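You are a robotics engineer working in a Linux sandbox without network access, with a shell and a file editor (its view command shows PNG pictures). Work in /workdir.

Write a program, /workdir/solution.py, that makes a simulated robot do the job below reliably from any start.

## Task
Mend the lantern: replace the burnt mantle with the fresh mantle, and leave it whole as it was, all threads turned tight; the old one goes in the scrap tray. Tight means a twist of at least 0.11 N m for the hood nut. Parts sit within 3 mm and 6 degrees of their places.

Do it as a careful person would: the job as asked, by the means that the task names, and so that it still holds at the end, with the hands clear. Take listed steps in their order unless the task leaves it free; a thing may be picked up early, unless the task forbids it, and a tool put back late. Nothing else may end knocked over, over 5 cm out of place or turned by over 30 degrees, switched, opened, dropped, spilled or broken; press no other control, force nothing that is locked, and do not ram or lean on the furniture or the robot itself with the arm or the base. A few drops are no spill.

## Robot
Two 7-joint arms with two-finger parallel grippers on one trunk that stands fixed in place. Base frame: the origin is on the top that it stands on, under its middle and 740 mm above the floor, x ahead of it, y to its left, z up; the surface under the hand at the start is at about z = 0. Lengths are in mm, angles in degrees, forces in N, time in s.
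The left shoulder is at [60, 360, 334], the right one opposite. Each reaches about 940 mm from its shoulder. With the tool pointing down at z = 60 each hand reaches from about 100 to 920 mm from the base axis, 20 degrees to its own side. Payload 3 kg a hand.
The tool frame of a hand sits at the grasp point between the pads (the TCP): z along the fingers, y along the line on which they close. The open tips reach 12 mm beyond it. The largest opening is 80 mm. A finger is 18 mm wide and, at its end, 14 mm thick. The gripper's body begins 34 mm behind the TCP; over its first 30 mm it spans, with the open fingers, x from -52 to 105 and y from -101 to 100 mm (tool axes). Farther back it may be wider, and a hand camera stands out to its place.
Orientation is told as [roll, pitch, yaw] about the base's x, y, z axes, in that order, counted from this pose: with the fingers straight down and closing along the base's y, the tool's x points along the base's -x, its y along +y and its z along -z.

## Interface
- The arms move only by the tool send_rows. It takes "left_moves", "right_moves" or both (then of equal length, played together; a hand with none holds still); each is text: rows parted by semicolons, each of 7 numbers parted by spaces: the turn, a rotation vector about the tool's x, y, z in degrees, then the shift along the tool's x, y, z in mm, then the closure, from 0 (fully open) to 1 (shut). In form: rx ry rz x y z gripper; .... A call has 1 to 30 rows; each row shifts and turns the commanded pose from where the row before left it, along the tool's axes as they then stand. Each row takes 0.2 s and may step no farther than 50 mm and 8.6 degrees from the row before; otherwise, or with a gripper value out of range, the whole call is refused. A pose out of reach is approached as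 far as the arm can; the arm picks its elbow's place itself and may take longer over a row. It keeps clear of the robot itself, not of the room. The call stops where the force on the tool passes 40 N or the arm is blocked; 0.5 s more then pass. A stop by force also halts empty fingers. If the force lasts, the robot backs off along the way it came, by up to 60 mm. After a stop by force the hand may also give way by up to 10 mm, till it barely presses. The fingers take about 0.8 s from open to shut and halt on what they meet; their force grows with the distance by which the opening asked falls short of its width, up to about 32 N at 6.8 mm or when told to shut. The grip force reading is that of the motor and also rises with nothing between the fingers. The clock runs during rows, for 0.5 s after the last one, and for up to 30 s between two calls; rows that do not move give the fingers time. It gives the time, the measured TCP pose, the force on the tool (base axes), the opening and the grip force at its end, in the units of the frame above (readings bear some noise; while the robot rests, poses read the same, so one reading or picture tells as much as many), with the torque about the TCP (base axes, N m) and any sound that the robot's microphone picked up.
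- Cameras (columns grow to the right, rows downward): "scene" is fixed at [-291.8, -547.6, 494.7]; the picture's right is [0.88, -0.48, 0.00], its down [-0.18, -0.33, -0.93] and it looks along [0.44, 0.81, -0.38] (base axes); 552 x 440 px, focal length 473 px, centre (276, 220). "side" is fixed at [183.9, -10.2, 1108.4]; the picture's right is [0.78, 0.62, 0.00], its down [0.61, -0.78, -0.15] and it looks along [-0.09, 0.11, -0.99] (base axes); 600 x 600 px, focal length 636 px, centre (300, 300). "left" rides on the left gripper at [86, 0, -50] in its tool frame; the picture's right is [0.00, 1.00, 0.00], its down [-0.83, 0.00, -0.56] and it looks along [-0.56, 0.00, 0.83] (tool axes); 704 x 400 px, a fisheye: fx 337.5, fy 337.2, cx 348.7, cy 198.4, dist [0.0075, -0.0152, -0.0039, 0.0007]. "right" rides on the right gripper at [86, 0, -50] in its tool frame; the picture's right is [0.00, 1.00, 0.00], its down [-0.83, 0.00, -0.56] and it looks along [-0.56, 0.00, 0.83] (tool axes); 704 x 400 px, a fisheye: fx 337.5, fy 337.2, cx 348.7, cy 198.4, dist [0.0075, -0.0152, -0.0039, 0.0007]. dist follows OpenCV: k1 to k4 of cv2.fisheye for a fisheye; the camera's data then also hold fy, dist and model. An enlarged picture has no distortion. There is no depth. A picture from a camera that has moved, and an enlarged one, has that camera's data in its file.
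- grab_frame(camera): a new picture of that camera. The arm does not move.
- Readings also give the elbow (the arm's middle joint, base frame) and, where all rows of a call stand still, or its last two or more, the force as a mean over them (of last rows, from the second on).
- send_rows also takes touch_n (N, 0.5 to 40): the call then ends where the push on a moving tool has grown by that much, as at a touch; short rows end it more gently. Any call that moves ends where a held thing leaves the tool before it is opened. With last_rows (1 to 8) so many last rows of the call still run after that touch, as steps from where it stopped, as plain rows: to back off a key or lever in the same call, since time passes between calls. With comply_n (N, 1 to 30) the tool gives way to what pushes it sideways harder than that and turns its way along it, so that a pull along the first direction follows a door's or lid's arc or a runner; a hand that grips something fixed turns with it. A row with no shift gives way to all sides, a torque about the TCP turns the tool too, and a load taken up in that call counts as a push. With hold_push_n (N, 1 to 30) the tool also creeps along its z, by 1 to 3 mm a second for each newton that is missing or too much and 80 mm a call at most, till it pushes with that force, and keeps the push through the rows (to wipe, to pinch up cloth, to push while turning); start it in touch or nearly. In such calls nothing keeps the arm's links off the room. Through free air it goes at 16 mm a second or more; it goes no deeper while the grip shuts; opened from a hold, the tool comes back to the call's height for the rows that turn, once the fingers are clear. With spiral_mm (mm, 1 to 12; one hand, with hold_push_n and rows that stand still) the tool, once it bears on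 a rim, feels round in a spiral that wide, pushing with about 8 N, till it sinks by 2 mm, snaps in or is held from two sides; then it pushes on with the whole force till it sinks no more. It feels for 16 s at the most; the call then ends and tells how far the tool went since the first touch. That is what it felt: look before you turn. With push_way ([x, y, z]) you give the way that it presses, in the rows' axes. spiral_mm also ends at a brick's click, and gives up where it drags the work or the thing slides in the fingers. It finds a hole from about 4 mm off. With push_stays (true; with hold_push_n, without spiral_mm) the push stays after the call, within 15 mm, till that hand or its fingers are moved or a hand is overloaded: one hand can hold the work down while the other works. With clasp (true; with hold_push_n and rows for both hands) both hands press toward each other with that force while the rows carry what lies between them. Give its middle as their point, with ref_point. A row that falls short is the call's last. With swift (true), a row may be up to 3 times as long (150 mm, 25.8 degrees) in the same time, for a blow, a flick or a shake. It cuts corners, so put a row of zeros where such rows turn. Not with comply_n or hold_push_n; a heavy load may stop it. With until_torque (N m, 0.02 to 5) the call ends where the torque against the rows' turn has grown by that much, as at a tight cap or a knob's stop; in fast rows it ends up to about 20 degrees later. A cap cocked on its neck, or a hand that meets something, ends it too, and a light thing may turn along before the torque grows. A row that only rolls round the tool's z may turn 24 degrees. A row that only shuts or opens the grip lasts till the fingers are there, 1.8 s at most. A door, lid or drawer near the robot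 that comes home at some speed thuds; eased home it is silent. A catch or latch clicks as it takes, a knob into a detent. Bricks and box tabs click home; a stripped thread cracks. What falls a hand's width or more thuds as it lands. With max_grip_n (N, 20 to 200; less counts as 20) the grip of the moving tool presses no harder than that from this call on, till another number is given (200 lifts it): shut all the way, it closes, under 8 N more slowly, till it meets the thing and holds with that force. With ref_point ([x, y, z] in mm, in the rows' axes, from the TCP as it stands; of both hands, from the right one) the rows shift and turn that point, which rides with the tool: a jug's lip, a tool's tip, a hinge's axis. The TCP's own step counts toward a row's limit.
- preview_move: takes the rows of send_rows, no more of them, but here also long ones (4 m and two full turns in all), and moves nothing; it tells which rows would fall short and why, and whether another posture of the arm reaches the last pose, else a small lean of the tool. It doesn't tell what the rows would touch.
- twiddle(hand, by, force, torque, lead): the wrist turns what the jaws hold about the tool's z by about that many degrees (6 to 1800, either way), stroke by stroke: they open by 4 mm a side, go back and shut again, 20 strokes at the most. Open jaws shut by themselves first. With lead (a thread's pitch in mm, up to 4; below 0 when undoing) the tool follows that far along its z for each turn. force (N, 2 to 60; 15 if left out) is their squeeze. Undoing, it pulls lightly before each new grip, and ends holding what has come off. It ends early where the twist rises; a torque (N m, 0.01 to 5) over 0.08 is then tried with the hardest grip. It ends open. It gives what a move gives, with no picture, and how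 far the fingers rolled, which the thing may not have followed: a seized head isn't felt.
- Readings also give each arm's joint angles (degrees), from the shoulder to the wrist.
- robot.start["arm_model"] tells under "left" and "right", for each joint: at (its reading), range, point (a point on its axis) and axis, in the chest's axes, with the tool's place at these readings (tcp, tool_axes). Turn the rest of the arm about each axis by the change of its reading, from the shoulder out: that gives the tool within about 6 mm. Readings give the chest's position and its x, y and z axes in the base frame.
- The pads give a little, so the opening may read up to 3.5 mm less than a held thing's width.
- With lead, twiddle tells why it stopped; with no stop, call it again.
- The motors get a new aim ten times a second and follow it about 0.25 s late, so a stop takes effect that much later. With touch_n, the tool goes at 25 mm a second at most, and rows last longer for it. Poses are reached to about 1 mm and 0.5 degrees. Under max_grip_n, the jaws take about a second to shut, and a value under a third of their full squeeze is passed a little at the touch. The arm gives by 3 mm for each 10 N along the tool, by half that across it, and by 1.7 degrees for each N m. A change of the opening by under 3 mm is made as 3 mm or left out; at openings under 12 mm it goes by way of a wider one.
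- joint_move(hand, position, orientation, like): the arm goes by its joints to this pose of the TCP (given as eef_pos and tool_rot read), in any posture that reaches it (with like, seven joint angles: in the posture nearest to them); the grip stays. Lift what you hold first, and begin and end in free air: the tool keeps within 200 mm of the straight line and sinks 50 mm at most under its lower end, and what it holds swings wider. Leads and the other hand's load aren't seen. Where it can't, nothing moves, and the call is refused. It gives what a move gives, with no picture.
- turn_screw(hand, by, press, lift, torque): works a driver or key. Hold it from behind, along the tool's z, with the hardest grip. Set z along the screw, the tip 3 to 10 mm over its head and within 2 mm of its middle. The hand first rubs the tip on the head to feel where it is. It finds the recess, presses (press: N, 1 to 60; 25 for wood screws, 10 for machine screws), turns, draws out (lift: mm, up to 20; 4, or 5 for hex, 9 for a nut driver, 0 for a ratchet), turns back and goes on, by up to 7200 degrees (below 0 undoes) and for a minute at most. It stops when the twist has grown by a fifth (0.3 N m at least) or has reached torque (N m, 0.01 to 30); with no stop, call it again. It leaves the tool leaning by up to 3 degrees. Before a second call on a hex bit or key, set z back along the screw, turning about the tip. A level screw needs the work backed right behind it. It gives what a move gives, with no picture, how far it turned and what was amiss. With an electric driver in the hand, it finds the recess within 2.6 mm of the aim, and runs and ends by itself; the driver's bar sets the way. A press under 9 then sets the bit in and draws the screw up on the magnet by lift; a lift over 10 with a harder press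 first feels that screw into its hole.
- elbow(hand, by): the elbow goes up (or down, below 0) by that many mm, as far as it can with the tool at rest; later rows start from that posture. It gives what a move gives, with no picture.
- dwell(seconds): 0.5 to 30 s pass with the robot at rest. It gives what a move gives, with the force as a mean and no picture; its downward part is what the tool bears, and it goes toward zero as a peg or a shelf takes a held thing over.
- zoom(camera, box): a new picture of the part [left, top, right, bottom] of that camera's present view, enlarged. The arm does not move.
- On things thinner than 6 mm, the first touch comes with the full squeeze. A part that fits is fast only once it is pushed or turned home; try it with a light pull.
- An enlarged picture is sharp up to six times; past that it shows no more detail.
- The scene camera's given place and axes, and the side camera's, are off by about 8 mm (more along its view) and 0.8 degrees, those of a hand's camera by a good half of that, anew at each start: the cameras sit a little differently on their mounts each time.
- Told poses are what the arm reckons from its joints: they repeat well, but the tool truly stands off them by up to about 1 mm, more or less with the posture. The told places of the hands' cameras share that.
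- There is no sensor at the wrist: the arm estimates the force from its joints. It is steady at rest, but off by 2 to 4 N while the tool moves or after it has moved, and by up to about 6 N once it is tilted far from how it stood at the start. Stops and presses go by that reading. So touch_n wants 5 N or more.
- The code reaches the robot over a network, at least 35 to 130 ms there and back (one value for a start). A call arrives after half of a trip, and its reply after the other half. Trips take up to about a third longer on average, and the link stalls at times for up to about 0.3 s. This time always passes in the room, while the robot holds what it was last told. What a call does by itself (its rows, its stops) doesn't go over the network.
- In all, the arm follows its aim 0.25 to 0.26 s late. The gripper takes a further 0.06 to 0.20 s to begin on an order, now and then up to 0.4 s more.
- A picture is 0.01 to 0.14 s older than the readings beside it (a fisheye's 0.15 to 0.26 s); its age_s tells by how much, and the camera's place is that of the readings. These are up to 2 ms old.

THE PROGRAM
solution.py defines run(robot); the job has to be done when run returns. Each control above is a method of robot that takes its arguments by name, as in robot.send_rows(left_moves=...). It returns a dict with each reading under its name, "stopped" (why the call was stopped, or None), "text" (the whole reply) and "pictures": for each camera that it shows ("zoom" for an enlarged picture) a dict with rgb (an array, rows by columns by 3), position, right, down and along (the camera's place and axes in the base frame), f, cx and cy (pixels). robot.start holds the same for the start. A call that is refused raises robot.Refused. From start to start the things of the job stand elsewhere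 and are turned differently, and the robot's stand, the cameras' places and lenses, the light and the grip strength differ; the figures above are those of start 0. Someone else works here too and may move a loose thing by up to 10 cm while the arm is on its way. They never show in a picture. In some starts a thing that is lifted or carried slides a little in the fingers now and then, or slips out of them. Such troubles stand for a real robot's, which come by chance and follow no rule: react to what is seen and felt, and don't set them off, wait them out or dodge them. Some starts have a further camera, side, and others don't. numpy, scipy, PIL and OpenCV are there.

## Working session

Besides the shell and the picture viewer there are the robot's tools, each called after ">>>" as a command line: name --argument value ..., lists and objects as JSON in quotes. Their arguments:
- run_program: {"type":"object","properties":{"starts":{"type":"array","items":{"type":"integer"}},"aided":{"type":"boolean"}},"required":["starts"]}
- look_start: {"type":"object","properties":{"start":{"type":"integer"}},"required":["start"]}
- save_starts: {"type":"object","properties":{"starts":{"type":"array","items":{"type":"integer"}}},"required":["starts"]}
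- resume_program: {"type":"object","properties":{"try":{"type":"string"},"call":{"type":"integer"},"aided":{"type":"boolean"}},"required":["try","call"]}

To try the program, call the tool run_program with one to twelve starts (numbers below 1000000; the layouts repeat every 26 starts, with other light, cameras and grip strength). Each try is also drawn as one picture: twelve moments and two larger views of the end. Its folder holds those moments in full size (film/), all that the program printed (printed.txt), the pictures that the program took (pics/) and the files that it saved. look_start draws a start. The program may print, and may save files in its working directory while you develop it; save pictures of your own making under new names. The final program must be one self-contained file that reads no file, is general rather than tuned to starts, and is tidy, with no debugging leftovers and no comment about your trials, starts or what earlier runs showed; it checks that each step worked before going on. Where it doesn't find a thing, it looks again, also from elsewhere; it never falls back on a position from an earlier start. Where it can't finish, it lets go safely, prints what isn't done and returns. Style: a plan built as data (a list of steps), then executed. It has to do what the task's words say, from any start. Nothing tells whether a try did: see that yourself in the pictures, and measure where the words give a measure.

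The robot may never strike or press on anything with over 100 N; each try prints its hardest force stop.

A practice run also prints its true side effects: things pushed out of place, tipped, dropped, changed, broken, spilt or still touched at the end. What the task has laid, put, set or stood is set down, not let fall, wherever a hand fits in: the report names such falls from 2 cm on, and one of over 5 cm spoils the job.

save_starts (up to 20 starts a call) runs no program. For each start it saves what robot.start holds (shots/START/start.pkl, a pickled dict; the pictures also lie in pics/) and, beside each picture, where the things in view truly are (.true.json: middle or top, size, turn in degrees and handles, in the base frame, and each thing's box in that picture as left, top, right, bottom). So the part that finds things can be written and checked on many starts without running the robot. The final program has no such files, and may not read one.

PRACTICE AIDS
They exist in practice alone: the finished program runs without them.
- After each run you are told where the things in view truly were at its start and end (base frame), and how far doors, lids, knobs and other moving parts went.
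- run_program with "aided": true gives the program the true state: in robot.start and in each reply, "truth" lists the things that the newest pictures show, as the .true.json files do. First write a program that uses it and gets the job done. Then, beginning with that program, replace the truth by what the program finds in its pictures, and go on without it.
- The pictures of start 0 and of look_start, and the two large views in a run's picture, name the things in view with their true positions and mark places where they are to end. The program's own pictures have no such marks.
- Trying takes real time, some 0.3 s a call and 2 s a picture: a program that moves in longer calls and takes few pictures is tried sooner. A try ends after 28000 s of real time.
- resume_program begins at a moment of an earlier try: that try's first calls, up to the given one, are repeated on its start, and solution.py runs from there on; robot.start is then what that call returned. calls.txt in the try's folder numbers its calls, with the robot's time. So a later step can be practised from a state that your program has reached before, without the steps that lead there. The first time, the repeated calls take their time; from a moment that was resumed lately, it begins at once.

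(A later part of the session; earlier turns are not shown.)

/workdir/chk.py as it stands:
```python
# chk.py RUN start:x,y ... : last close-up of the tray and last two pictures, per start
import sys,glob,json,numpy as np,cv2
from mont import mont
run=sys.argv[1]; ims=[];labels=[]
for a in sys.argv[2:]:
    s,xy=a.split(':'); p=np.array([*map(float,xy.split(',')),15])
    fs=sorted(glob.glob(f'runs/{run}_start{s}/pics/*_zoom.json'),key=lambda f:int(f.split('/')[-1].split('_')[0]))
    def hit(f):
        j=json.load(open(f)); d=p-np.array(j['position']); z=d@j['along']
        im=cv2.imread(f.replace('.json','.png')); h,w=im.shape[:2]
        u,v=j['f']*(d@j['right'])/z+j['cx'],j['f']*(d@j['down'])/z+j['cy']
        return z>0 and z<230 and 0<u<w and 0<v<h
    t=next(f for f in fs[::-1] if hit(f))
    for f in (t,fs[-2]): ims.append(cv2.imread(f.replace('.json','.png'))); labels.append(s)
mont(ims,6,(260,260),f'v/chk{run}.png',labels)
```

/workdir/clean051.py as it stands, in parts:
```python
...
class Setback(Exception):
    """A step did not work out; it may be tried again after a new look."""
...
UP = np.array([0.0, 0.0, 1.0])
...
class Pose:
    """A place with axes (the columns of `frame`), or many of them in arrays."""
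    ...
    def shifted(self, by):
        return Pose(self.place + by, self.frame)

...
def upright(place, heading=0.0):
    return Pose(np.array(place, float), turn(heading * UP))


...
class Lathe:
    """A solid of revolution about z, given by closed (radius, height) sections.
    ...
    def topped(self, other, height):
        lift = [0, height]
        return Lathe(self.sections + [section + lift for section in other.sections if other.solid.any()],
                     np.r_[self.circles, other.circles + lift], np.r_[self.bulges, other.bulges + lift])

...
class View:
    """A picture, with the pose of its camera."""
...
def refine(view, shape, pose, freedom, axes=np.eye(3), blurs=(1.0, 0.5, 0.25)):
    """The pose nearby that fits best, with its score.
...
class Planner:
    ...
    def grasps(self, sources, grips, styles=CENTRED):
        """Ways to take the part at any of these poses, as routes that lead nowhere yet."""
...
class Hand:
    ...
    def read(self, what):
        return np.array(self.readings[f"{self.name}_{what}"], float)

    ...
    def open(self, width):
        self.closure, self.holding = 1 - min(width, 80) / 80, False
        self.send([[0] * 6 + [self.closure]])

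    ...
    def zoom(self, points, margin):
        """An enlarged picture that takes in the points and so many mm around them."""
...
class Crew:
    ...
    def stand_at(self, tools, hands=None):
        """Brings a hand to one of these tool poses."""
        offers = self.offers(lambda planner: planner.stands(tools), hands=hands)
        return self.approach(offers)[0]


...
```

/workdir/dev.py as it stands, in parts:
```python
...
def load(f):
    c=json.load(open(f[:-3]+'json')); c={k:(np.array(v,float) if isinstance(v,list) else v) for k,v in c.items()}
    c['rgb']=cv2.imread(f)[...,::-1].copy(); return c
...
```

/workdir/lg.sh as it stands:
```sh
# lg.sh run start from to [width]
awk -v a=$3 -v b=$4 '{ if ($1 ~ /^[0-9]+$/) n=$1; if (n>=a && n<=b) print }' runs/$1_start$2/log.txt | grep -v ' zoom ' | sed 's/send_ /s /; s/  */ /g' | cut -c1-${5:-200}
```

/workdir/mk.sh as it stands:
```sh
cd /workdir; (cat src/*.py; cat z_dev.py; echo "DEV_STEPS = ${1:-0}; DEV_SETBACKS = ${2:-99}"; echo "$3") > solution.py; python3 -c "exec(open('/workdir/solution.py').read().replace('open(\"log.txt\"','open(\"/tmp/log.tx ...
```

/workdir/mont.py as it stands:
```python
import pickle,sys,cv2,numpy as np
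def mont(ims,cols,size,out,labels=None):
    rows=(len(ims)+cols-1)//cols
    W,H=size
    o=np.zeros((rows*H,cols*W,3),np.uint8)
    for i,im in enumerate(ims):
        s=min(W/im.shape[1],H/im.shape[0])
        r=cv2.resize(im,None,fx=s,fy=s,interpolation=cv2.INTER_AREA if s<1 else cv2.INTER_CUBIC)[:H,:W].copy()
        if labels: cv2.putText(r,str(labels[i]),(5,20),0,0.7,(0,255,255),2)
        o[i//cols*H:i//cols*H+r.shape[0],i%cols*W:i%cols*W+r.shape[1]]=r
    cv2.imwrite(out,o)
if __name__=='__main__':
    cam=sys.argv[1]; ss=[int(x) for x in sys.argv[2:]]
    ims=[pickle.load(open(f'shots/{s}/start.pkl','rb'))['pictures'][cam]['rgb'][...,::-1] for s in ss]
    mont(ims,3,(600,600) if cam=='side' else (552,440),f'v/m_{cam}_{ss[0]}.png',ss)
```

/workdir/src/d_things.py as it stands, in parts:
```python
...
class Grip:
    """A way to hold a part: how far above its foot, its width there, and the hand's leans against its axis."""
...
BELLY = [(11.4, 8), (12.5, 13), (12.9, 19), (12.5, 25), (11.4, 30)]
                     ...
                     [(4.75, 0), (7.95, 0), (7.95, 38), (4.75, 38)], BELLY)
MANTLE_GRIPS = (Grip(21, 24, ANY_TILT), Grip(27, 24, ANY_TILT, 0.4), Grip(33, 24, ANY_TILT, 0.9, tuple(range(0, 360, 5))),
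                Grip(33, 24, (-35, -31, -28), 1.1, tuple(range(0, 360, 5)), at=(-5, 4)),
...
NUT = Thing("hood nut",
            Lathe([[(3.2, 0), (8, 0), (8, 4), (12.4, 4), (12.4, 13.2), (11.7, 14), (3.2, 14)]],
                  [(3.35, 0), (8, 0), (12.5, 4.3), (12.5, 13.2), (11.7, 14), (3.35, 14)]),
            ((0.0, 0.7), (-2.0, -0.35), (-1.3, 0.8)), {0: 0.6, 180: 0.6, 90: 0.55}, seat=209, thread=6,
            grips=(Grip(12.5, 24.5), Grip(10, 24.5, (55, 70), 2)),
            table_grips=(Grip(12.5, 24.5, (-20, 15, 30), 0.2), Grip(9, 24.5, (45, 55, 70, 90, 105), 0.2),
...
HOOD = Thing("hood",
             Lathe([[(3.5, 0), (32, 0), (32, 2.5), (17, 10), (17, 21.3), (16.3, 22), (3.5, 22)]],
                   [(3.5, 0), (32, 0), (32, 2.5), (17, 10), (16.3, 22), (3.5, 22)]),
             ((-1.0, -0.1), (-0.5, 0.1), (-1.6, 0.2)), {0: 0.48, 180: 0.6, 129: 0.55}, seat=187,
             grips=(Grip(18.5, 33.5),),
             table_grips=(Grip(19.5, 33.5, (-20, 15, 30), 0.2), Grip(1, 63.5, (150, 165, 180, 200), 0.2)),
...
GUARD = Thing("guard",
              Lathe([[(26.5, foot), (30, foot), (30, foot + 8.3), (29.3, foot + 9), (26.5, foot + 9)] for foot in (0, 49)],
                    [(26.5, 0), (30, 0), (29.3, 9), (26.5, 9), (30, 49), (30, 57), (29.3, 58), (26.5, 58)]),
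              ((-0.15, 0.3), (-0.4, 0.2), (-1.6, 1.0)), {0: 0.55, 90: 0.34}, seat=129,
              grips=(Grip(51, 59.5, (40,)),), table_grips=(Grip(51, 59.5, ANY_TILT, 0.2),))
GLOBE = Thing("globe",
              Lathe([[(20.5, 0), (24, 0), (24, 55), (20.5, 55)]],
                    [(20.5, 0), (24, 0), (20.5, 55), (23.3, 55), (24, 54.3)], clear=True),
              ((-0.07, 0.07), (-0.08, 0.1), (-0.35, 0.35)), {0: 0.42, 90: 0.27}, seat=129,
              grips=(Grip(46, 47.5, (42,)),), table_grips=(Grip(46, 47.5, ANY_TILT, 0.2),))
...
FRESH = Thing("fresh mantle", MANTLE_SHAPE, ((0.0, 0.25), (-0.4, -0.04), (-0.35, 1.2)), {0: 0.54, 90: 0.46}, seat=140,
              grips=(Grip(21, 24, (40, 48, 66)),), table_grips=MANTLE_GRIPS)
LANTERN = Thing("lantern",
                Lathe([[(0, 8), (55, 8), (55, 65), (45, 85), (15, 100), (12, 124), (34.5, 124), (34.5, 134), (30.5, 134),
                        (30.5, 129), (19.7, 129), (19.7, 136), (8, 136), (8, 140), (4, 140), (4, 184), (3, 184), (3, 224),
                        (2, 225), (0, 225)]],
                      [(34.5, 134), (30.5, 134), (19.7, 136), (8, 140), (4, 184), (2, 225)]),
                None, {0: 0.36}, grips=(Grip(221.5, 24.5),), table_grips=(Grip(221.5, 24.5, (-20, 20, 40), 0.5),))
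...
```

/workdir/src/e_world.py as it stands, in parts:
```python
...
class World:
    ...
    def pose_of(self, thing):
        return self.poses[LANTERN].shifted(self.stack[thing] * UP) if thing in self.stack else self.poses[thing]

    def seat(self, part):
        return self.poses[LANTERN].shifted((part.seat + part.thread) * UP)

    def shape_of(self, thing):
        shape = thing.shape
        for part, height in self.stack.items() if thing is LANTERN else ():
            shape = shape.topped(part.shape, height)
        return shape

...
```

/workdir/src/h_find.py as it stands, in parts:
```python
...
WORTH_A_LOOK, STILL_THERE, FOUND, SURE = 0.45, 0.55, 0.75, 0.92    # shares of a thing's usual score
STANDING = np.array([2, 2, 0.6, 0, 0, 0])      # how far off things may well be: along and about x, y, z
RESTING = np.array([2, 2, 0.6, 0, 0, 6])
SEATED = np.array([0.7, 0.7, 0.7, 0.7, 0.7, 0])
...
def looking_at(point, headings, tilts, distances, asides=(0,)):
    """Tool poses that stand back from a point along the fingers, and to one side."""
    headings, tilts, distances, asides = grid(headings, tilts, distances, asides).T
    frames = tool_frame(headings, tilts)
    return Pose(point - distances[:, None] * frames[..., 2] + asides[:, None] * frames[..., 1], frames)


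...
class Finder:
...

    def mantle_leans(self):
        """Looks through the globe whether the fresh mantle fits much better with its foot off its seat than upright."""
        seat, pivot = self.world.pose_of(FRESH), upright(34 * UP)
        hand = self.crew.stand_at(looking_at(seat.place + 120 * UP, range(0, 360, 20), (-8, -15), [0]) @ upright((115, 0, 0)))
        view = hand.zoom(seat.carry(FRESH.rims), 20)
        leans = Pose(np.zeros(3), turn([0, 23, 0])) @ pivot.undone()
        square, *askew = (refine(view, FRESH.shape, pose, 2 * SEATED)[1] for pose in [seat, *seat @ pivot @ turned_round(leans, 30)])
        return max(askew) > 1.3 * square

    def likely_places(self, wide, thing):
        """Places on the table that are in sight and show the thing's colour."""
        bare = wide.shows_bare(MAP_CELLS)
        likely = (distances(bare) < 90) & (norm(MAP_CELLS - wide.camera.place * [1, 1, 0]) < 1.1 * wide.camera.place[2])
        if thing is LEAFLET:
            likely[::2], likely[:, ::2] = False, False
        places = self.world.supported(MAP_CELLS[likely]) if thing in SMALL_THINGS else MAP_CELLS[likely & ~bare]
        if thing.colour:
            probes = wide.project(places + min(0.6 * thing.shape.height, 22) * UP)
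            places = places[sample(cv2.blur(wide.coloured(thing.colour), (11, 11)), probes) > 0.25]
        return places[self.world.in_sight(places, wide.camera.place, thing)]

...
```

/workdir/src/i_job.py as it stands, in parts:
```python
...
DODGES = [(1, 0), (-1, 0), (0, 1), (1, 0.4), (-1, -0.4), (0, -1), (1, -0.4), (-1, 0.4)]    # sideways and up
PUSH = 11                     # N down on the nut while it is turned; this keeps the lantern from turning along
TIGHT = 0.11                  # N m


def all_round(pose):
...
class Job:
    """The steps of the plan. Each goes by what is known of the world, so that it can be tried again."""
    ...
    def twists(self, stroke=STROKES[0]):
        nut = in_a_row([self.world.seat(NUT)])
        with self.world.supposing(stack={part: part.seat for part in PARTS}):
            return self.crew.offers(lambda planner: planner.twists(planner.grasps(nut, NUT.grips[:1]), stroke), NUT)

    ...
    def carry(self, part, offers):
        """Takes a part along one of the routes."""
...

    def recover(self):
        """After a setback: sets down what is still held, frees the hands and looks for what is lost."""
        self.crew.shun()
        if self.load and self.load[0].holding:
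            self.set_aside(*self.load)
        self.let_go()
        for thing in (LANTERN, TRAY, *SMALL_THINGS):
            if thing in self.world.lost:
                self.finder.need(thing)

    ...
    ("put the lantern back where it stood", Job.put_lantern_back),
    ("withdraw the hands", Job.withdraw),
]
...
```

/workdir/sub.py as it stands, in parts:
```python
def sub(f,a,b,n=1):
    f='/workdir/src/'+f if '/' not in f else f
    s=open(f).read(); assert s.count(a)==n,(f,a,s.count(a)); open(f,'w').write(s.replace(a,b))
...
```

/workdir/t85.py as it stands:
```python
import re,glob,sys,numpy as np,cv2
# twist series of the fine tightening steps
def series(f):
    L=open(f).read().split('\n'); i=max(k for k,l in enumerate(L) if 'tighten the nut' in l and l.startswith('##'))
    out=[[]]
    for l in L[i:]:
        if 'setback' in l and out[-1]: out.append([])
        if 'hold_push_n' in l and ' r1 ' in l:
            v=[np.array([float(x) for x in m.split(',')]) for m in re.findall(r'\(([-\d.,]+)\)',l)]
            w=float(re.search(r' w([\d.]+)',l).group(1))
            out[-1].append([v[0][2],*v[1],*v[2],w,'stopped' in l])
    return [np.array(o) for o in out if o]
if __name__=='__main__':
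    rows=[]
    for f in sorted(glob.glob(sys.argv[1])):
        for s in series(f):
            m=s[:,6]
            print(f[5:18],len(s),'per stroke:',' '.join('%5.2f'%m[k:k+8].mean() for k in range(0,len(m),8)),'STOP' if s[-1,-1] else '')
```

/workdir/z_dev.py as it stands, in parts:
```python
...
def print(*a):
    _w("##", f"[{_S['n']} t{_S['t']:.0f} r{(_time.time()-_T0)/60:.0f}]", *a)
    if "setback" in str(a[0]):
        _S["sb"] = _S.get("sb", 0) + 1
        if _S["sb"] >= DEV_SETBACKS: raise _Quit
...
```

```bash
cd /workdir && cat sub.py && cat > e.py <<'EOF'
from sub import *
s=open('src/h_find.py').read()
a=s.index('    def mantle_leans(self):'); b=s.index('    def likely_places(')
s=s[:a]+'''    def confirm_mantle(self):
        """Looks from the side through the globe whether the fresh mantle's foot is on its seat."""
        world, lantern = self.world, self.world.poses[LANTERN]
        beside = looking_at(lantern.place + 260 * UP, range(0, 360, 20), (-8, -15), [0]) @ upright((115, 0, 0))
        view = self.crew.stand_at(beside).zoom(world.pose_of(FRESH).carry(FRESH.rims), 20)
        lantern, _ = refine(view, world.shape_of(LANTERN), lantern, STANDING + [0, 0, 2, 0, 0, 0])
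        _, score = refine(view, MANTLE_FOOT, lantern.shifted(FRESH.seat * UP), SEATED, blurs=(0.5, 0.25))
        if score < STILL_THERE * FRESH.leans[0] * GLASS:
            raise Setback("the fresh mantle is not seen upright on its seat")

'''+s[b:]
s=s.replace("    if score < STILL_THERE * FRESH.leans[0] * GLASS:","    if score < THROUGH_GLASS:")
s=s.replace("STANDING = np.array(","THROUGH_GLASS = 0.26          # the least score of the mantle's foot when it is seen through the globe\nSTANDING = np.array(")
open('src/h_find.py','w').write(s)
sub('src/d_things.py',"MANTLE_GRIPS = (","MANTLE_FOOT = Lathe([[(0, 0), (8.4, 0), (8.4, 5.5), *BELLY[:3], (0, 19)]], [(7.95, 0)], BELLY[:1])\nMANTLE_GRIPS = (")
sub('src/i_job.py',"TIGHT = 0.11 ","TURNING_GRIP = Grip(14.5, 24.5)    # high on the nut, since the fingers creep down it under the push\nTIGHT = 0.11 ")
sub('src/i_job.py',"planner.grasps(nut, NUT.grips[:1])","planner.grasps(nut, [TURNING_GRIP])")
sub('src/i_job.py',"    def recover(self):","    def inspect(self):\n        self.finder.confirm_mantle()\n\n    def recover(self):")
sub('src/i_job.py','''    ("withdraw the hands"''','''    ("see that the fresh mantle has stayed on its seat", Job.inspect),\n    ("withdraw the hands"''')
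sub('src/i_job.py','''PUSH = 11                     # N down on the nut while it is turned; this keeps the lantern from turning along
TURNING_GRIP = Grip(14.5, 24.5)    # high on the nut, since the fingers creep down it under the push
TIGHT = 0.11                  # N m''','''TIGHT = 0.11                       # N m
PUSH = 11                          # N down on the nut while it is turned; this keeps the lantern from turning along
TURNING_GRIP = Grip(14.5, 24.5)    # high on the nut, since the fingers creep down it under that push''')
EOF
python3 e.py; diff -r src src_bak051; cat > t87.py <<'EOF'
import pickle, glob, numpy as np
exec(''.join(open(f).read() for f in sorted(glob.glob('src/*.py'))))
shape=LANTERN.shape
for p in (FRESH,GLOBE,GUARD,HOOD,NUT): shape=shape.topped(p.shape,p.seat)
for f in ['runs/053_start2636/side.pkl']+sorted(glob.glob('runs/055_*/side.pkl')):
  out=[]
  for s in pickle.load(open(f,'rb')):
    view=View(s['picture'],Pose(*s['camera'])); seat=upright(s['seat'])
    lan,_=refine(view,shape,seat.shifted(-140*UP),STANDING+[0,0,2,0,0,0])
    out.append(refine(view,MANTLE_FOOT,lan.shifted(140*UP),SEATED,blurs=(0.5,0.25))[1])
  print(f[-13:-9],np.round(out,2))
EOF
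python3 t87.py; cat src/*.py | awk 'length>130' | wc -l
```

```text
def sub(f,a,b,n=1):
    f='/workdir/src/'+f if '/' not in f else f
    s=open(f).read(); assert s.count(a)==n,(f,a,s.count(a)); open(f,'w').write(s.replace(a,b))
def between(f,a,b,new):
    f='/workdir/src/'+f if '/' not in f else f
    s=open(f).read(); i=s.index(a); j=s.index(b,i) if b else len(s); open(f,'w').write(s[:i]+new+s[j:])
diff -r src/d_things.py src_bak051/d_things.py
80d79
< MANTLE_FOOT = Lathe([[(0, 0), (8.4, 0), (8.4, 5.5), *BELLY[:3], (0, 19)]], [(7.95, 0)], BELLY[:1])
diff -r src/h_find.py src_bak051/h_find.py
8d7
< THROUGH_GLASS = 0.26          # the least score of the mantle's foot when it is seen through the globe
114,123d112
< 
<     def confirm_mantle(self):
<         """Looks from the side through the globe whether the fresh mantle's foot is on its seat."""
<         world, lantern = self.world, self.world.poses[LANTERN]
<         beside = looking_at(lantern.place + 260 * UP, range(0, 360, 20), (-8, -15), [0]) @ upright((115, 0, 0))
<         view = self.crew.stand_at(beside).zoom(world.pose_of(FRESH).carry(FRESH.rims), 20)
<         lantern, _ = refine(view, world.shape_of(LANTERN), lantern, STANDING + [0, 0, 2, 0, 0, 0])
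<         _, score = refine(view, MANTLE_FOOT, lantern.shifted(FRESH.seat * UP), SEATED, blurs=(0.5, 0.25))
<         if score < THROUGH_GLASS:
<             raise Setback("the fresh mantle is not seen upright on its seat")
diff -r src/i_job.py src_bak051/i_job.py
6,8c6,7
< TIGHT = 0.11                       # N m
< PUSH = 11                          # N down on the nut while it is turned; this keeps the lantern from turning along
< TURNING_GRIP = Grip(14.5, 24.5)    # high on the nut, since the fingers creep down it under that push
---
> PUSH = 11                     # N down on the nut while it is turned; this keeps the lantern from turning along
> TIGHT = 0.11                  # N m
107c106
<             return self.crew.offers(lambda planner: planner.twists(planner.grasps(nut, [TURNING_GRIP]), stroke), NUT)
---
>             return self.crew.offers(lambda planner: planner.twists(planner.grasps(nut, NUT.grips[:1]), stroke), NUT)
436,438d434
<     def inspect(self):
<         self.finder.confirm_mantle()
< 
488d483
<     ("see that the fresh mantle has stayed on its seat", Job.inspect),
2636 [0.13 0.21 0.2  0.15 0.18]
2664 [0.39 0.48 0.28]
2665 [0.39 0.39 0.36]
2666 [0.39 0.47 0.37]
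2667 [0.34 0.51 0.43]
2668 [0.51 0.46 0.34]
2669 [0.38 0.44 0.34]
2670 [0.46 0.32 0.51]
2671 [0.38 0.31 0.42]
2672 [0.42 0.48 0.44]
2673 [0.56 0.41 0.34]
2674 [0.41 0.46 0.43]
2675 [0.48 0.24 0.37]
0
```

```bash
cd /workdir && ./mk.sh 0 99
```

```text
ok
```

>>> run_program --starts '[2676,2677,2678,2679,2680,2681,2682,2683,2684,2685,2686,2687]' --aided false

```text
start 2676: the program ran to its end; ended at 1101 s after 728 calls; force stops 0; side effects: none; picture: runs/057_start2676/film.png
truly, at the start (base frame, mm): fresh mantle middle [276.0, 337.0, 19.0], turned 143.0 degrees; lantern globe middle [240.0, 200.0, 157.0], turned -90.0 degrees; globe guard middle [240.0, 200.0, 158.0], turned -90.0 degrees; lantern hood middle [240.0, 200.0, 198.0], turned -90.0 degrees; hood nut middle [240.0, 200.0, 216.0], turned -90.0 degrees; burnt mantle middle [240.0, 200.0, 159.0], turned -90.0 degrees; scrap tray inside top [134.0, -41.0, 4.0], turned -64.0 degrees; leaflet middle [502.0, 506.0, 133.0], turned -86.0 degrees
truly, at the end (base frame, mm): fresh mantle middle [243.0, 203.0, 159.0], turned 116.0 degrees; lantern globe middle [242.0, 202.0, 157.0], turned -92.0 degrees; globe guard middle [242.0, 201.0, 158.0], turned -90.0 degrees; lantern hood middle [243.0, 202.0, 198.0], turned -90.0 degrees; hood nut middle [243.0, 202.0, 216.0], turned -37.0 degrees; burnt mantle middle [146.0, -37.0, 23.0], turned -78.0 degrees; scrap tray inside top [134.0, -41.0, 4.0], turned -64.0 degrees
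setbacks 0 ## [728 t1100 r31] the lantern is mended

start 2677: the program ran to its end; ended at 1001 s after 693 calls; force stops 0; side effects: none; picture: runs/057_start2677/film.png
truly, at the start (base frame, mm): fresh mantle middle [333.0, -167.0, 12.0], turned 176.0 degrees; lantern globe middle [160.0, -100.0, 157.0], turned 90.0 degrees; globe guard middle [160.0, -100.0, 158.0], turned 90.0 degrees; lantern hood middle [160.0, -100.0, 198.0], turned 90.0 degrees; hood nut middle [160.0, -100.0, 216.0], turned 90.0 degrees; scrap tray inside top [169.0, 85.0, 4.0], turned 79.0 degrees
truly, at the end (base frame, mm): fresh mantle middle [168.0, -101.0, 159.0], turned 147.0 degrees; lantern globe middle [167.0, -101.0, 157.0], turned 99.0 degrees; globe guard middle [167.0, -101.0, 158.0], turned 90.0 degrees; lantern hood middle [168.0, -101.0, 198.0], turned 92.0 degrees; hood nut middle [167.0, -101.0, 216.0], turned 21.0 degrees; burnt mantle middle [181.0, 83.0, 23.0], turned 84.0 degrees; scrap tray inside top [169.0, 85.0, 4.0], turned 79.0 degrees
setbacks 1 ## [693 t1001 r27] the lantern is mended

start 2678: the program ran to its end; ended at 1211 s after 769 calls; force stops 0; side effects: none; picture: runs/057_start2678/film.png
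truly, at the start (base frame, mm): fresh mantle middle [82.0, 239.0, 19.0], turned 140.0 degrees; lantern globe middle [190.0, 50.0, 157.0], turned -90.0 degrees; globe guard middle [190.0, 50.0, 158.0], turned -90.0 degrees; lantern hood middle [190.0, 50.0, 198.0], turned -90.0 degrees; hood nut middle [190.0, 50.0, 216.0], turned -90.0 degrees; burnt mantle middle [190.0, 50.0, 159.0], turned -90.0 degrees; scrap tray inside top [176.0, -145.0, 4.0], turned -67.0 degrees; leaflet middle [403.0, 430.0, 133.0], turned -77.0 degrees
truly, at the end (base frame, mm): fresh mantle middle [188.0, 49.0, 159.0], turned -123.0 degrees; lantern globe middle [189.0, 48.0, 157.0], turned -90.0 degrees; globe guard middle [189.0, 48.0, 158.0], turned -95.0 degrees; lantern hood middle [189.0, 48.0, 198.0], turned -83.0 degrees; hood nut middle [189.0, 49.0, 216.0], turned -36.0 degrees; burnt mantle middle [189.0, -165.0, 23.0], turned -87.0 degrees; scrap tray inside top [176.0, -145.0, 4.0], turned -67.0 degrees
setbacks 2 ## [769 t1211 r36] the lantern is mended

start 2679: the program ran to its end; ended at 1059 s after 704 calls; force stops 0; side effects: none; picture: runs/057_start2679/film.png
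truly, at the start (base frame, mm): fresh mantle middle [223.0, 303.0, 19.0], turned 158.0 degrees; lantern globe middle [190.0, 50.0, 157.0], turned -90.0 degrees; globe guard middle [190.0, 50.0, 158.0], turned -90.0 degrees; lantern hood middle [190.0, 50.0, 198.0], turned -90.0 degrees; hood nut middle [190.0, 50.0, 216.0], turned -90.0 degrees; burnt mantle middle [190.0, 50.0, 159.0], turned -90.0 degrees; scrap tray inside top [241.0, -202.0, 4.0], turned -79.0 degrees; leaflet middle [556.0, 349.0, 133.0], turned -79.0 degrees
truly, at the end (base frame, mm): fresh mantle middle [190.0, 56.0, 159.0], turned 151.0 degrees; lantern globe middle [191.0, 57.0, 157.0], turned -91.0 degrees; globe guard middle [191.0, 57.0, 158.0], turned -94.0 degrees; lantern hood middle [190.0, 57.0, 198.0], turned -92.0 degrees; hood nut middle [191.0, 56.0, 216.0], turned -42.0 degrees; burnt mantle middle [256.0, -199.0, 23.0], turned -110.0 degrees; scrap tray inside top [241.0, -202.0, 4.0], turned -79.0 degrees
setbacks 0 ## [704 t1058 r31] the lantern is mended

start 2680: the program ran to its end; ended at 1230 s after 783 calls; force stops 0; side effects: none; picture: runs/057_start2680/film.png
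truly, at the start (base frame, mm): fresh mantle middle [205.0, 295.0, 12.0], turned -25.0 degrees; lantern globe middle [190.0, 150.0, 157.0], turned -90.0 degrees; globe guard middle [190.0, 150.0, 158.0], turned -90.0 degrees; lantern hood middle [190.0, 150.0, 198.0], turned -90.0 degrees; hood nut middle [190.0, 150.0, 216.0], turned -90.0 degrees; burnt mantle middle [190.0, 150.0, 159.0], turned -90.0 degrees; scrap tray inside top [182.0, -43.0, 4.0], turned -96.0 degrees; leaflet middle [473.0, 413.0, 133.0], turned -105.0 degrees
truly, at the end (base frame, mm): 
setbacks 0 ## [783 t1230 r35] the lantern is mended

start 2681: the program ran to its end; ended at 1043 s after 731 calls; force stops 0; side effects: none; picture: runs/057_start2681/film.png
truly, at the start (base frame, mm): fresh mantle middle [233.0, 333.0, 19.0], turned -22.0 degrees; lantern globe middle [190.0, 50.0, 157.0], turned -90.0 degrees; globe guard middle [190.0, 50.0, 158.0], turned -90.0 degrees; lantern hood middle [190.0, 50.0, 198.0], turned -90.0 degrees; hood nut middle [190.0, 50.0, 216.0], turned -90.0 degrees; burnt mantle middle [190.0, 50.0, 159.0], turned -90.0 degrees; scrap tray inside top [75.0, -184.0, 4.0], turned -102.0 degrees; leaflet middle [494.0, 376.0, 133.0], turned -98.0 degrees
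truly, at the end (base frame, mm): fresh mantle middle [187.0, 52.0, 159.0], turned -11.0 degrees; lantern globe middle [188.0, 52.0, 157.0], turned -90.0 degrees; globe guard middle [187.0, 52.0, 158.0], turned -89.0 degrees; lantern hood middle [187.0, 52.0, 198.0], turned -90.0 degrees; hood nut middle [188.0, 52.0, 216.0], turned 8.0 degrees; burnt mantle middle [74.0, -185.0, 23.0], turned 4.0 degrees; scrap tray inside top [75.0, -184.0, 4.0], turned -102.0 degrees
setbacks 0 ## [731 t1043 r31] the lantern is mended

start 2682: the program ran to its end; ended at 1166 s after 778 calls; force stops 0; side effects: none; picture: runs/057_start2682/film.png
truly, at the start (base frame, mm): fresh mantle middle [124.0, 184.0, 19.0], turned 54.0 degrees; lantern globe middle [170.0, 113.0, 157.0], turned -135.0 degrees; globe guard middle [170.0, 113.0, 158.0], turned -135.0 degrees; lantern hood middle [170.0, 113.0, 198.0], turned -135.0 degrees; hood nut middle [170.0, 113.0, 216.0], turned -135.0 degrees; burnt mantle middle [170.0, 113.0, 159.0], turned -135.0 degrees; scrap tray inside top [93.0, -116.0, 4.0], turned -145.0 degrees; leaflet middle [549.0, 77.0, 133.0], turned -132.0 degrees
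truly, at the end (base frame, mm): fresh mantle middle [168.0, 112.0, 159.0], turned 102.0 degrees; lantern globe middle [169.0, 111.0, 157.0], turned -140.0 degrees; globe guard middle [168.0, 112.0, 158.0], turned -70.0 degrees; lantern hood middle [168.0, 112.0, 198.0], turned -135.0 degrees; hood nut middle [168.0, 111.0, 216.0], turned -140.0 degrees; burnt mantle middle [94.0, -116.0, 23.0], turned -152.0 degrees; scrap tray inside top [93.0, -116.0, 4.0], turned -145.0 degrees
setbacks 1 ## [778 t1166 r33] the lantern is mended

start 2683: the program ran to its end; ended at 1057 s after 689 calls; force stops 0; side effects: none; picture: runs/057_start2683/film.png
truly, at the start (base frame, mm): fresh mantle middle [217.0, -249.0, 19.0], turned -59.0 degrees; lantern globe middle [160.0, -100.0, 157.0], turned 90.0 degrees; globe guard middle [160.0, -100.0, 158.0], turned 90.0 degrees; lantern hood middle [160.0, -100.0, 198.0], turned 90.0 degrees; hood nut middle [160.0, -100.0, 216.0], turned 90.0 degrees; burnt mantle middle [160.0, -100.0, 159.0], turned 90.0 degrees; scrap tray inside top [164.0, 156.0, 4.0], turned 64.0 degrees
truly, at the end (base frame, mm): fresh mantle middle [160.0, -99.0, 159.0], turned -58.0 degrees; lantern globe middle [161.0, -99.0, 157.0], turned 91.0 degrees; globe guard middle [160.0, -99.0, 158.0], turned 90.0 degrees; lantern hood middle [161.0, -98.0, 198.0], turned 89.0 degrees; hood nut middle [160.0, -99.0, 216.0], turned 116.0 degrees; burnt mantle middle [175.0, 152.0, 23.0], turned 72.0 degrees; scrap tray inside top [164.0, 156.0, 4.0], turned 64.0 degrees
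setbacks 0 ## [689 t1057 r28] the lantern is mended

start 2684: the program ran to its end; ended at 1009 s after 699 calls; force stops 0; side effects: none; picture: runs/057_start2684/film.png
truly, at the start (base frame, mm): fresh mantle middle [223.0, 131.0, 19.0], turned 150.0 degrees; lantern globe middle [240.0, -150.0, 157.0], turned -90.0 degrees; globe guard middle [240.0, -150.0, 158.0], turned -90.0 degrees; lantern hood middle [240.0, -150.0, 198.0], turned -90.0 degrees; hood nut middle [240.0, -150.0, 216.0], turned -90.0 degrees; burnt mantle middle [240.0, -150.0, 159.0], turned -90.0 degrees; scrap tray inside top [242.0, -403.0, 4.0], turned -54.0 degrees; leaflet middle [559.0, 19.0, 133.0], turned -79.0 degrees
truly, at the end (base frame, mm): fresh mantle middle [240.0, -150.0, 159.0], turned 147.0 degrees; lantern globe middle [240.0, -152.0, 157.0], turned -93.0 degrees; globe guard middle [240.0, -151.0, 158.0], turned -87.0 degrees; lantern hood middle [240.0, -150.0, 198.0], turned -89.0 degrees; hood nut middle [241.0, -150.0, 216.0], turned 8.0 degrees; burnt mantle middle [252.0, -397.0, 23.0], turned -44.0 degrees; scrap tray inside top [242.0, -403.0, 4.0], turned -54.0 degrees
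setbacks 0 ## [699 t1009 r28] the lantern is mended

start 2685: the program ran to its end; ended at 1162 s after 746 calls; force stops 0; side effects: none; picture: runs/057_start2685/film.png
truly, at the start (base frame, mm): fresh mantle middle [90.0, 174.0, 19.0], turned -29.0 degrees; lantern globe middle [190.0, 150.0, 157.0], turned -90.0 degrees; globe guard middle [190.0, 150.0, 158.0], turned -90.0 degrees; lantern hood middle [190.0, 150.0, 198.0], turned -90.0 degrees; hood nut middle [190.0, 150.0, 216.0], turned -90.0 degrees; burnt mantle middle [190.0, 150.0, 159.0], turned -90.0 degrees; scrap tray inside top [207.0, -72.0, 4.0], turned -54.0 degrees; leaflet middle [458.0, 515.0, 133.0], turned -97.0 degrees
truly, at the end (base frame, mm): fresh mantle middle [191.0, 151.0, 159.0], turned -118.0 degrees; lantern globe middle [192.0, 152.0, 157.0], turned -36.0 degrees; globe guard middle [191.0, 151.0, 158.0], turned -92.0 degrees; lantern hood middle [191.0, 151.0, 198.0], turned -113.0 degrees; hood nut middle [191.0, 151.0, 216.0], turned -56.0 degrees; burnt mantle middle [220.0, -92.0, 23.0], turned -94.0 degrees; scrap tray inside top [207.0, -72.0, 4.0], turned -54.0 degrees
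setbacks 1 ## [746 t1162 r32] the lantern is mended

start 2686: the program ran to its end; ended at 1112 s after 747 calls; force stops 0; side effects: none; picture: runs/057_start2686/film.png
truly, at the start (base frame, mm): fresh mantle middle [199.0, -296.0, 31.0], turned -108.0 degrees; lantern globe middle [110.0, -150.0, 157.0], turned 90.0 degrees; globe guard middle [110.0, -150.0, 158.0], turned 90.0 degrees; lantern hood middle [110.0, -150.0, 198.0], turned 90.0 degrees; hood nut middle [110.0, -150.0, 216.0], turned 90.0 degrees; burnt mantle middle [110.0, -150.0, 159.0], turned 90.0 degrees; scrap tray inside top [171.0, 101.0, 4.0], turned 119.0 degrees
truly, at the end (base frame, mm): fresh mantle middle [112.0, -148.0, 159.0], turned -106.0 degrees; lantern globe middle [111.0, -149.0, 157.0], turned 88.0 degrees; globe guard middle [112.0, -149.0, 158.0], turned 87.0 degrees; lantern hood middle [112.0, -148.0, 198.0], turned -3.0 degrees; hood nut middle [111.0, -148.0, 216.0], turned 91.0 degrees; burnt mantle middle [180.0, 106.0, 23.0], turned 89.0 degrees; scrap tray inside top [171.0, 101.0, 4.0], turned 119.0 degrees
setbacks 1 ## [747 t1112 r30] the lantern is mended

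start 2687: the program ran to its end; ended at 1209 s after 764 calls; force stops 0; side effects: none; picture: runs/057_start2687/film.png
truly, at the start (base frame, mm): fresh mantle middle [228.0, -469.0, 19.0], turned 72.0 degrees; lantern globe middle [160.0, -200.0, 157.0], turned 90.0 degrees; globe guard middle [160.0, -200.0, 158.0], turned 90.0 degrees; lantern hood middle [160.0, -200.0, 198.0], turned 90.0 degrees; hood nut middle [160.0, -200.0, 216.0], turned 90.0 degrees; burnt mantle middle [160.0, -200.0, 159.0], turned 90.0 degrees; scrap tray inside top [136.0, 2.0, 4.0], turned 88.0 degrees
truly, at the end (base frame, mm): fresh mantle middle [161.0, -201.0, 159.0], turned 76.0 degrees; lantern globe middle [161.0, -201.0, 157.0], turned 160.0 degrees; globe guard middle [161.0, -201.0, 158.0], turned 89.0 degrees; lantern hood middle [161.0, -201.0, 198.0], turned 91.0 degrees; hood nut middle [161.0, -201.0, 216.0], turned 147.0 degrees; burnt mantle middle [148.0, 1.0, 23.0], turned 41.0 degrees; scrap tray inside top [136.0, 2.0, 4.0], turned 88.0 degrees
setbacks 2 ## [764 t1208 r32] the lantern is mended
```

```bash
cd /workdir; cat src/*.py > clean058.py; cp clean058.py solution.py; rm -rf src_bak058; cp -r src src_bak058; for s in $(seq 2676 2687); do echo "== $s"; grep -h 'setback\|twist rose' runs/057_start$s/log.txt | cut -c1-170; grep -A12 'has stayed' runs/057_start$s/log.txt | grep ' fit ' | tail -1 | cut -c1-120; done; python3 t85.py 'runs/057_*/log.txt'; python3 - <<'EOF'
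import glob,numpy as np
from t85 import series
for r in ('055','057'):
    z=np.concatenate([s[:,0] for f in glob.glob(f'runs/{r}_*/log.txt') for s in series(f)])
    print(r,len(z),'steps; below 224.5:',(z<224.5).sum(),'min',z.min(),'median',np.median(z))
EOF
```

```text
== 2676
## [719 t1082 r30]   its twist rose by 0.13 N m
   fit 722 lantern foot (245.3,201.4,0.2) ax (0.00,0.00,1.00) yaw0 moved (1.1,-0.2,0.2) score 0.23 
== 2677
## [281 t413 r12]   setback: the left arm stopped: stopped in row 3 (left hand): the held thing left the tool; the commanded pose is now the measured one
## [687 t985 r27]   its twist rose by 0.14 N m
   fit 689 lantern foot (169.1,-100.7,0.1) ax (0.00,0.00,1.00) yaw0 moved (0.2,0.3,0.1) score 0.27 
== 2678
## [41 t83 r2]   setback: joint_move was refused: it found no way there; nothing moved
## [476 t826 r26]   setback: the right arm stopped: stopped in row 5 (right hand): the held thing left the tool; the commanded pose is now the measured one
## [746 t1169 r35]   its twist rose by 0.11 N m
   fit 763 lantern foot (188.1,47.8,1.1) ax (0.00,0.00,1.00) yaw0 moved (0.3,0.9,1.1) score 0.24 
== 2679
## [695 t1037 r31]   its twist rose by 0.13 N m
   fit 698 lantern foot (190.3,59.0,-0.0) ax (0.00,0.00,1.00) yaw0 moved (-0.1,1.2,-0.0) score 0.26 
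== 2680
## [760 t1192 r34]   its twist rose by 0.12 N m
   fit 777 lantern foot (191.6,149.6,0.4) ax (0.00,0.00,1.00) yaw0 moved (1.0,0.6,0.4) score 0.27 
== 2681
## [722 t1022 r30]   its twist rose by 0.13 N m
   fit 725 lantern foot (185.5,53.4,-0.4) ax (0.00,0.00,1.00) yaw0 moved (-0.5,2.4,-0.4) score 0.32 
== 2682
## [459 t761 r22]   setback: the guard is not where it was expected
## [759 t1130 r32]   its twist rose by 0.13 N m
   fit 774 lantern foot (168.4,110.9,-0.7) ax (0.00,0.00,1.00) yaw0 moved (0.9,-1.2,-0.7) score 0.29 
== 2683
## [682 t1040 r28]   its twist rose by 0.12 N m
   fit 685 lantern foot (163.4,-99.5,1.4) ax (0.00,0.00,1.00) yaw0 moved (3.4,-1.8,1.4) score 0.22 
== 2684
## [691 t992 r28]   its twist rose by 0.14 N m
   fit 694 lantern foot (241.9,-151.4,-0.1) ax (0.00,0.00,1.00) yaw0 moved (1.6,-1.1,-0.1) score 0.26 
== 2685
## [463 t805 r23]   setback: the left arm stopped: stopped in row 6 (left hand): the held thing left the tool; the commanded pose is now the measured one
## [723 t1120 r32]   its twist rose by 0.13 N m
   fit 740 lantern foot (191.9,150.8,0.3) ax (0.00,0.00,1.00) yaw0 moved (0.5,-0.6,0.3) score 0.30 
== 2686
## [52 t100 r3]   setback: joint_move was refused: it found no way there; nothing moved
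## [737 t1093 r30]   its twist rose by 0.14 N m
   fit 742 lantern foot (111.2,-148.1,-1.5) ax (0.00,0.00,1.00) yaw0 moved (-0.2,-0.4,-1.5) score 0.33 
== 2687
## [78 t162 r4]   setback: the right arm did not get to its posture: None
## [84 t177 r4]   setback: the right arm did not get to its posture: None
## [745 t1171 r31]   its twist rose by 0.12 N m
   fit 760 lantern foot (161.0,-200.2,0.7) ax (0.00,0.00,1.00) yaw0 moved (0.7,0.5,0.7) score 0.22 
057_start2676 58 per stroke:  0.14  0.11 -0.01  0.05  0.09  0.12  0.25  0.23 
057_start2677 57 per stroke:  0.07  0.03  0.10  0.03  0.01  0.08  0.24  0.35 
057_start2678 64 per stroke:  0.01  0.09  0.08  0.01  0.04  0.07  0.13  0.17 
057_start2679 62 per stroke: -0.04 -0.02 -0.06 -0.04 -0.02 -0.08  0.07  0.10 
057_start2680 59 per stroke: -0.21 -0.22 -0.23 -0.23 -0.21 -0.20 -0.09 -0.03 
057_start2681 57 per stroke: -0.12 -0.11 -0.05 -0.10 -0.11 -0.08  0.06  0.18 
057_start2682 64 per stroke:  0.09  0.08 -0.13  0.04 -0.01  0.04  0.12  0.22 
057_start2683 59 per stroke:  0.19  0.16  0.18  0.17  0.18  0.20  0.28  0.41 
057_start2684 56 per stroke:  0.08 -0.03  0.03  0.03  0.02  0.02  0.26 
057_start2685 58 per stroke: -0.02  0.02 -0.06  0.09 -0.02  0.02  0.15  0.30 
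057_start2686 56 per stroke:  0.05  0.04  0.03 -0.01 -0.01  0.08  0.22 
057_start2687 59 per stroke:  0.02 -0.08 -0.13 -0.07 -0.10 -0.13  0.06  0.15 
055 817 steps; below 224.5: 50 min 223.1 median 225.6
057 709 steps; below 224.5: 7 min 223.2 median 227.7
```

View /workdir/runs/057_start2680/film.png

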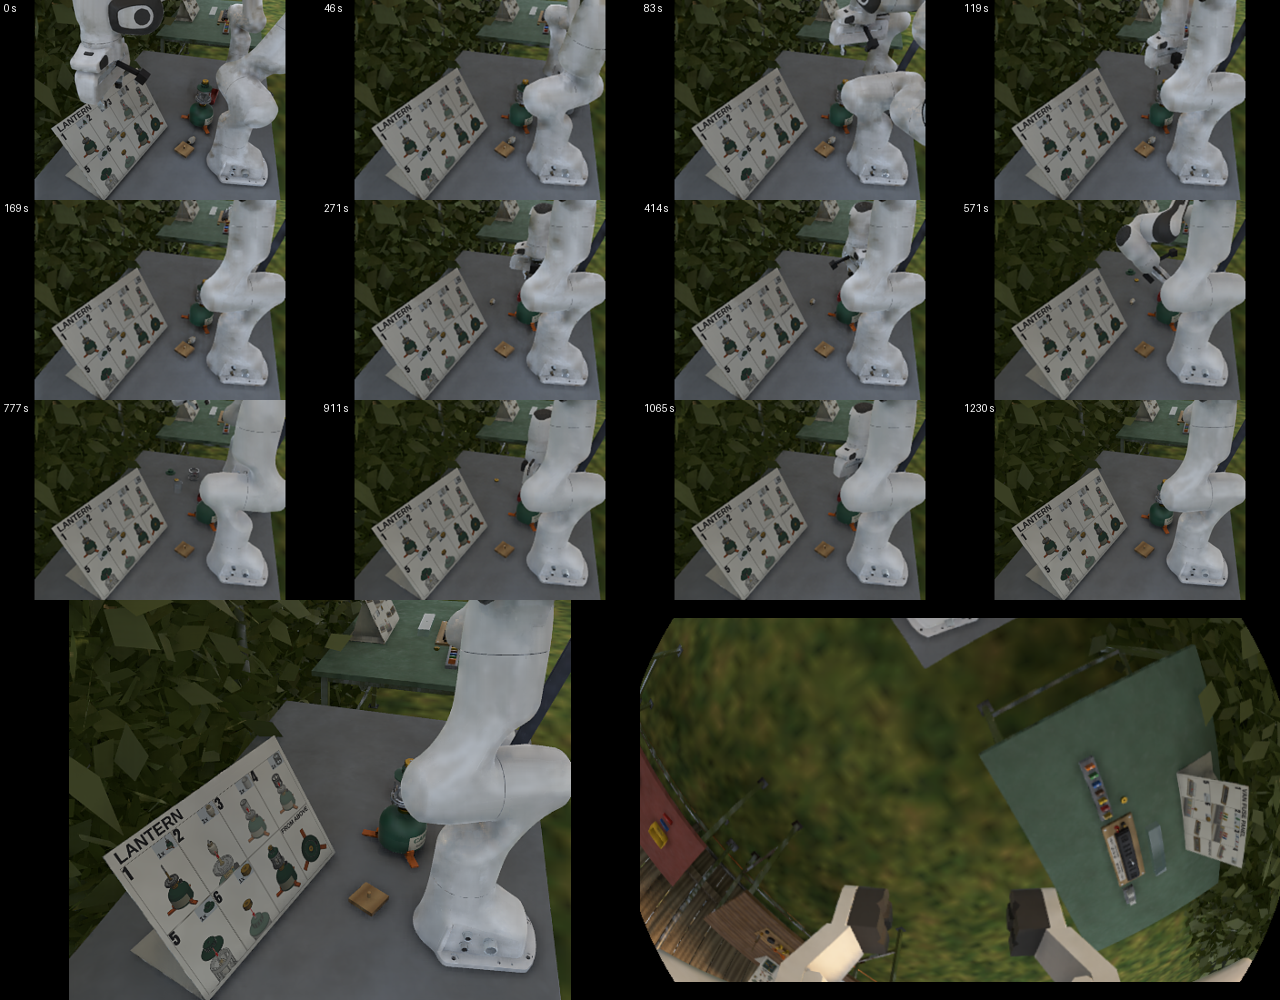

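```bash
cd /workdir && python3 chk.py 057 2680:182,-43 && python3 - <<'EOF'
import glob,cv2
from mont import mont
ims=[];lab=[]
for s in range(2676,2688):
    fs=sorted(glob.glob(f'runs/057_start{s}/pics/*_zoom.png'),key=lambda f:int(f.split('/')[-1].split('_')[0]))
    ims.append(cv2.imread(fs[-1])[::-1,::-1].copy());lab.append(s)
c=cv2.imread('v/chk057.png'); ims+=[c[:,:260],c[:,260:520]]; lab+=['','']
mont(ims,7,(220,220),'v/end057.png',lab)
EOF
./lg.sh 057 2687 74 92 170; ./lg.sh 057 2678 38 44 170;  ./lg.sh 057 2686 49 55 170
```

```text
 fit 74 lantern foot (157.9,-201.8,0.3) ax (0.00,0.00,1.00) yaw0 moved (0.7,0.4,0.3) score 0.42 
75 right joint t154 r1 (203.6,-166.8,266.8) h178 t35 F (-0.6,-0.8,1.7) M (0.16,-0.33,-0.11) w79.9 q (29,-35,7,161,24,84,27) 
 route right of 6 cost 0.26 src (203,-167,266) goal (203,-167,266) open 80 h178 t35 lift 0.0
 fit 76 lantern foot (158.1,-200.3,-0.0) ax (0.00,0.00,1.00) yaw0 moved (0.9,-0.1,-0.0) score 0.46 
77 right joint t158 r1 (133.1,-158.0,424.5) h305 t15 F (-1.7,0.3,4.0) M (0.04,-0.28,0.00) w79.9 q (73,-54,-5,148,2,101,-54) 
78 right joint t162 r1 (158.9,-200.3,529.4) h58 t0 F (-1.1,0.7,0.6) M (0.01,-0.14,-0.06) w79.9 q (73,-64,-6,137,-5,107,-170) 
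## [78 t162 r4] setback: the right arm did not get to its posture: None
79 right joint t166 r1 (198.6,-136.4,311.6) h238 t35 F (-1.2,-1.4,3.3) M (0.33,-0.48,-0.03) w79.9 q (49,-26,9,146,2,95,-3) 
 route right of 6 cost 0.14 src (199,-137,311) goal (199,-137,311) open 80 h238 t35 lift 0.0
 fit 80 lantern foot (157.7,-202.1,0.6) ax (0.00,0.00,1.00) yaw0 moved (0.4,0.1,0.6) score 0.42 
81 right joint t169 r1 (203.3,-167.0,266.5) h178 t35 F (1.1,0.7,1.3) M (0.10,-0.10,-0.03) w79.9 q (26,-35,11,160,25,85,26) 
 route right of 6 cost 0.26 src (203,-167,266) goal (203,-167,266) open 80 h178 t35 lift 0.0
 fit 82 lantern foot (158.2,-200.6,0.2) ax (0.00,0.00,1.00) yaw0 moved (0.9,-0.4,0.2) score 0.44 
83 right joint t174 r1 (129.9,-160.3,425.7) h328 t15 F (-0.1,-0.4,2.3) M (0.19,-0.05,-0.07) w79.9 q (74,-55,-5,148,2,101,-76) 
84 right joint t177 r1 (158.9,-200.5,530.0) h103 t0 F (0.0,-0.3,1.2) M (0.18,-0.10,-0.08) w79.9 q (83,-65,-10,137,-9,108,-207) 
## [84 t177 r4] setback: the right arm did not get to its posture: None
85 right joint t183 r1 (198.1,-136.5,311.4) h238 t35 F (-1.1,0.4,2.9) M (0.24,-0.33,0.07) w79.9 q (51,-26,6,146,2,95,-2) 
 route right of 6 cost 0.14 src (199,-137,311) goal (199,-137,311) open 80 h238 t35 lift 0.0
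 fit 86 lantern foot (157.5,-202.0,-0.0) ax (0.00,0.00,1.00) yaw0 moved (0.3,0.2,-0.0) score 0.40 
87 right joint t186 r1 (203.2,-166.5,266.1) h178 t35 F (1.8,1.6,2.6) M (0.08,-0.14,0.06) w79.9 q (24,-35,12,160,26,86,25) 
 route right of 6 cost 0.26 src (203,-167,266) goal (203,-167,266) open 80 h178 t35 lift 0.0
 fit 88 lantern foot (158.2,-200.6,0.2) ax (0.00,0.00,1.00) yaw0 moved (0.9,-0.4,0.2) score 0.44 
89 right joint t190 r1 (136.5,-173.1,361.4) h309 t17 F (0.5,0.6,-0.3) M (0.03,-0.08,-0.13) w79.9 q (72,-56,1,157,-4,95,-58) 
90 right joint t193 r1 (131.4,-162.4,448.5) h68 t23 F (-2.3,-0.5,1.3) M (0.29,-0.12,-0.16) w79.9 q (120,-76,-12,154,-35,104,-141) 
91 right joint t194 r1 (159.3,-199.6,330.0) h58 t0 F (-0.4,1.4,1.1) M (0.13,-0.14,-0.06) w79.9 q (108,-92,-34,168,-34,102,-137) 
 route right of 1 cost 10.20 src (159,-200,330) goal (159,-200,330) open 80 h58 t0 lift 0.0
 fit 92 lantern foot (161.9,-200.5,0.3) ax (0.00,0.00,1.00) yaw0 moved (0.6,-0.3,0.3) score 0.38 
 fit 38 lantern foot (185.3,57.2,2.5) ax (0.00,0.00,1.00) yaw11 moved (-0.5,0.1,2.5) score 0.45 
39 left joint t83 r1 (189.2,41.1,277.2) h112 t15 F (1.5,-0.2,0.1) M (-0.04,0.12,0.08) w79.9 q (71,-23,-3,149,-1,69,1) 
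 route left of 6 cost 0.15 src (189,41,277) goal (189,41,277) open 80 h112 t15 lift 0.0
 fit 40 lantern foot (192.2,57.4,0.6) ax (0.00,0.00,1.00) yaw11 moved (0.5,0.4,0.6) score 0.41 
## camera error left (-5.4,4.3,2.5) (-0.19,-0.13,-0.06) lantern (189.1,50.9,0.0)
## [40 t83 r2] calibrate the right camera
41 left joint_move REFUSED joint_move was refused: it found no way there; nothing moved
## [41 t83 r2] setback: joint_move was refused: it found no way there; nothing moved
42 left joint t86 r1 (180.5,62.3,297.0) h142 t1 F (0.5,0.1,1.0) M (-0.03,0.08,0.09) w79.9 q (50,-42,18,161,14,59,19) 
43 left joint t88 r1 (393.8,195.4,454.4) h177 t3 F (1.7,0.5,0.9) M (-0.09,0.12,0.06) w79.9 q (8,-35,13,133,10,82,14) 
44 left joint t90 r1 (406.2,490.1,604.2) h216 t3 F (1.1,0.5,0.9) M (0.01,0.16,-0.02) w79.9 q (-35,-27,9,105,7,104,10) 
 fit 49 lantern foot (112.3,-148.5,-1.6) ax (0.00,0.00,1.00) yaw2 moved (0.2,-0.6,-1.6) score 0.39 
50 right joint t98 r1 (-64.6,-564.3,804.6) h59 t6 F (-1.0,-0.3,-1.9) M (0.15,-0.16,-0.01) w79.9 q (-115,-12,-4,48,-1,150,2) 
51 left joint t100 r1 (565.1,231.5,487.8) h183 t19 F (-1.3,-0.1,-1.4) M (0.01,-0.14,-0.25) w79.9 q (-25,6,46,88,-14,104,25) 
52 left joint_move REFUSED joint_move was refused: it found no way there; nothing moved
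## [52 t100 r3] setback: joint_move was refused: it found no way there; nothing moved
53 right joint t101 r1 (-65.5,-564.7,804.7) h59 t6 F (-0.4,0.7,-0.8) M (-0.05,-0.15,-0.08) w79.9 q (-115,-12,-4,48,-1,150,2) 
54 left joint t104 r1 (431.0,-29.4,395.3) h166 t22 F (0.1,0.1,0.6) M (0.01,-0.01,-0.13) w79.9 q (12,12,36,94,2,96,35) 
55 left joint t105 r1 (173.2,-177.1,311.1) h155 t35 F (0.7,0.7,-0.8) M (0.01,0.02,0.05) w79.9 q (47,18,25,100,18,89,44) 
 route left of 6 cost 1.74 src (174,-177,311) goal (174,-177,311) open 80 h155 t35 lift 0.0
```

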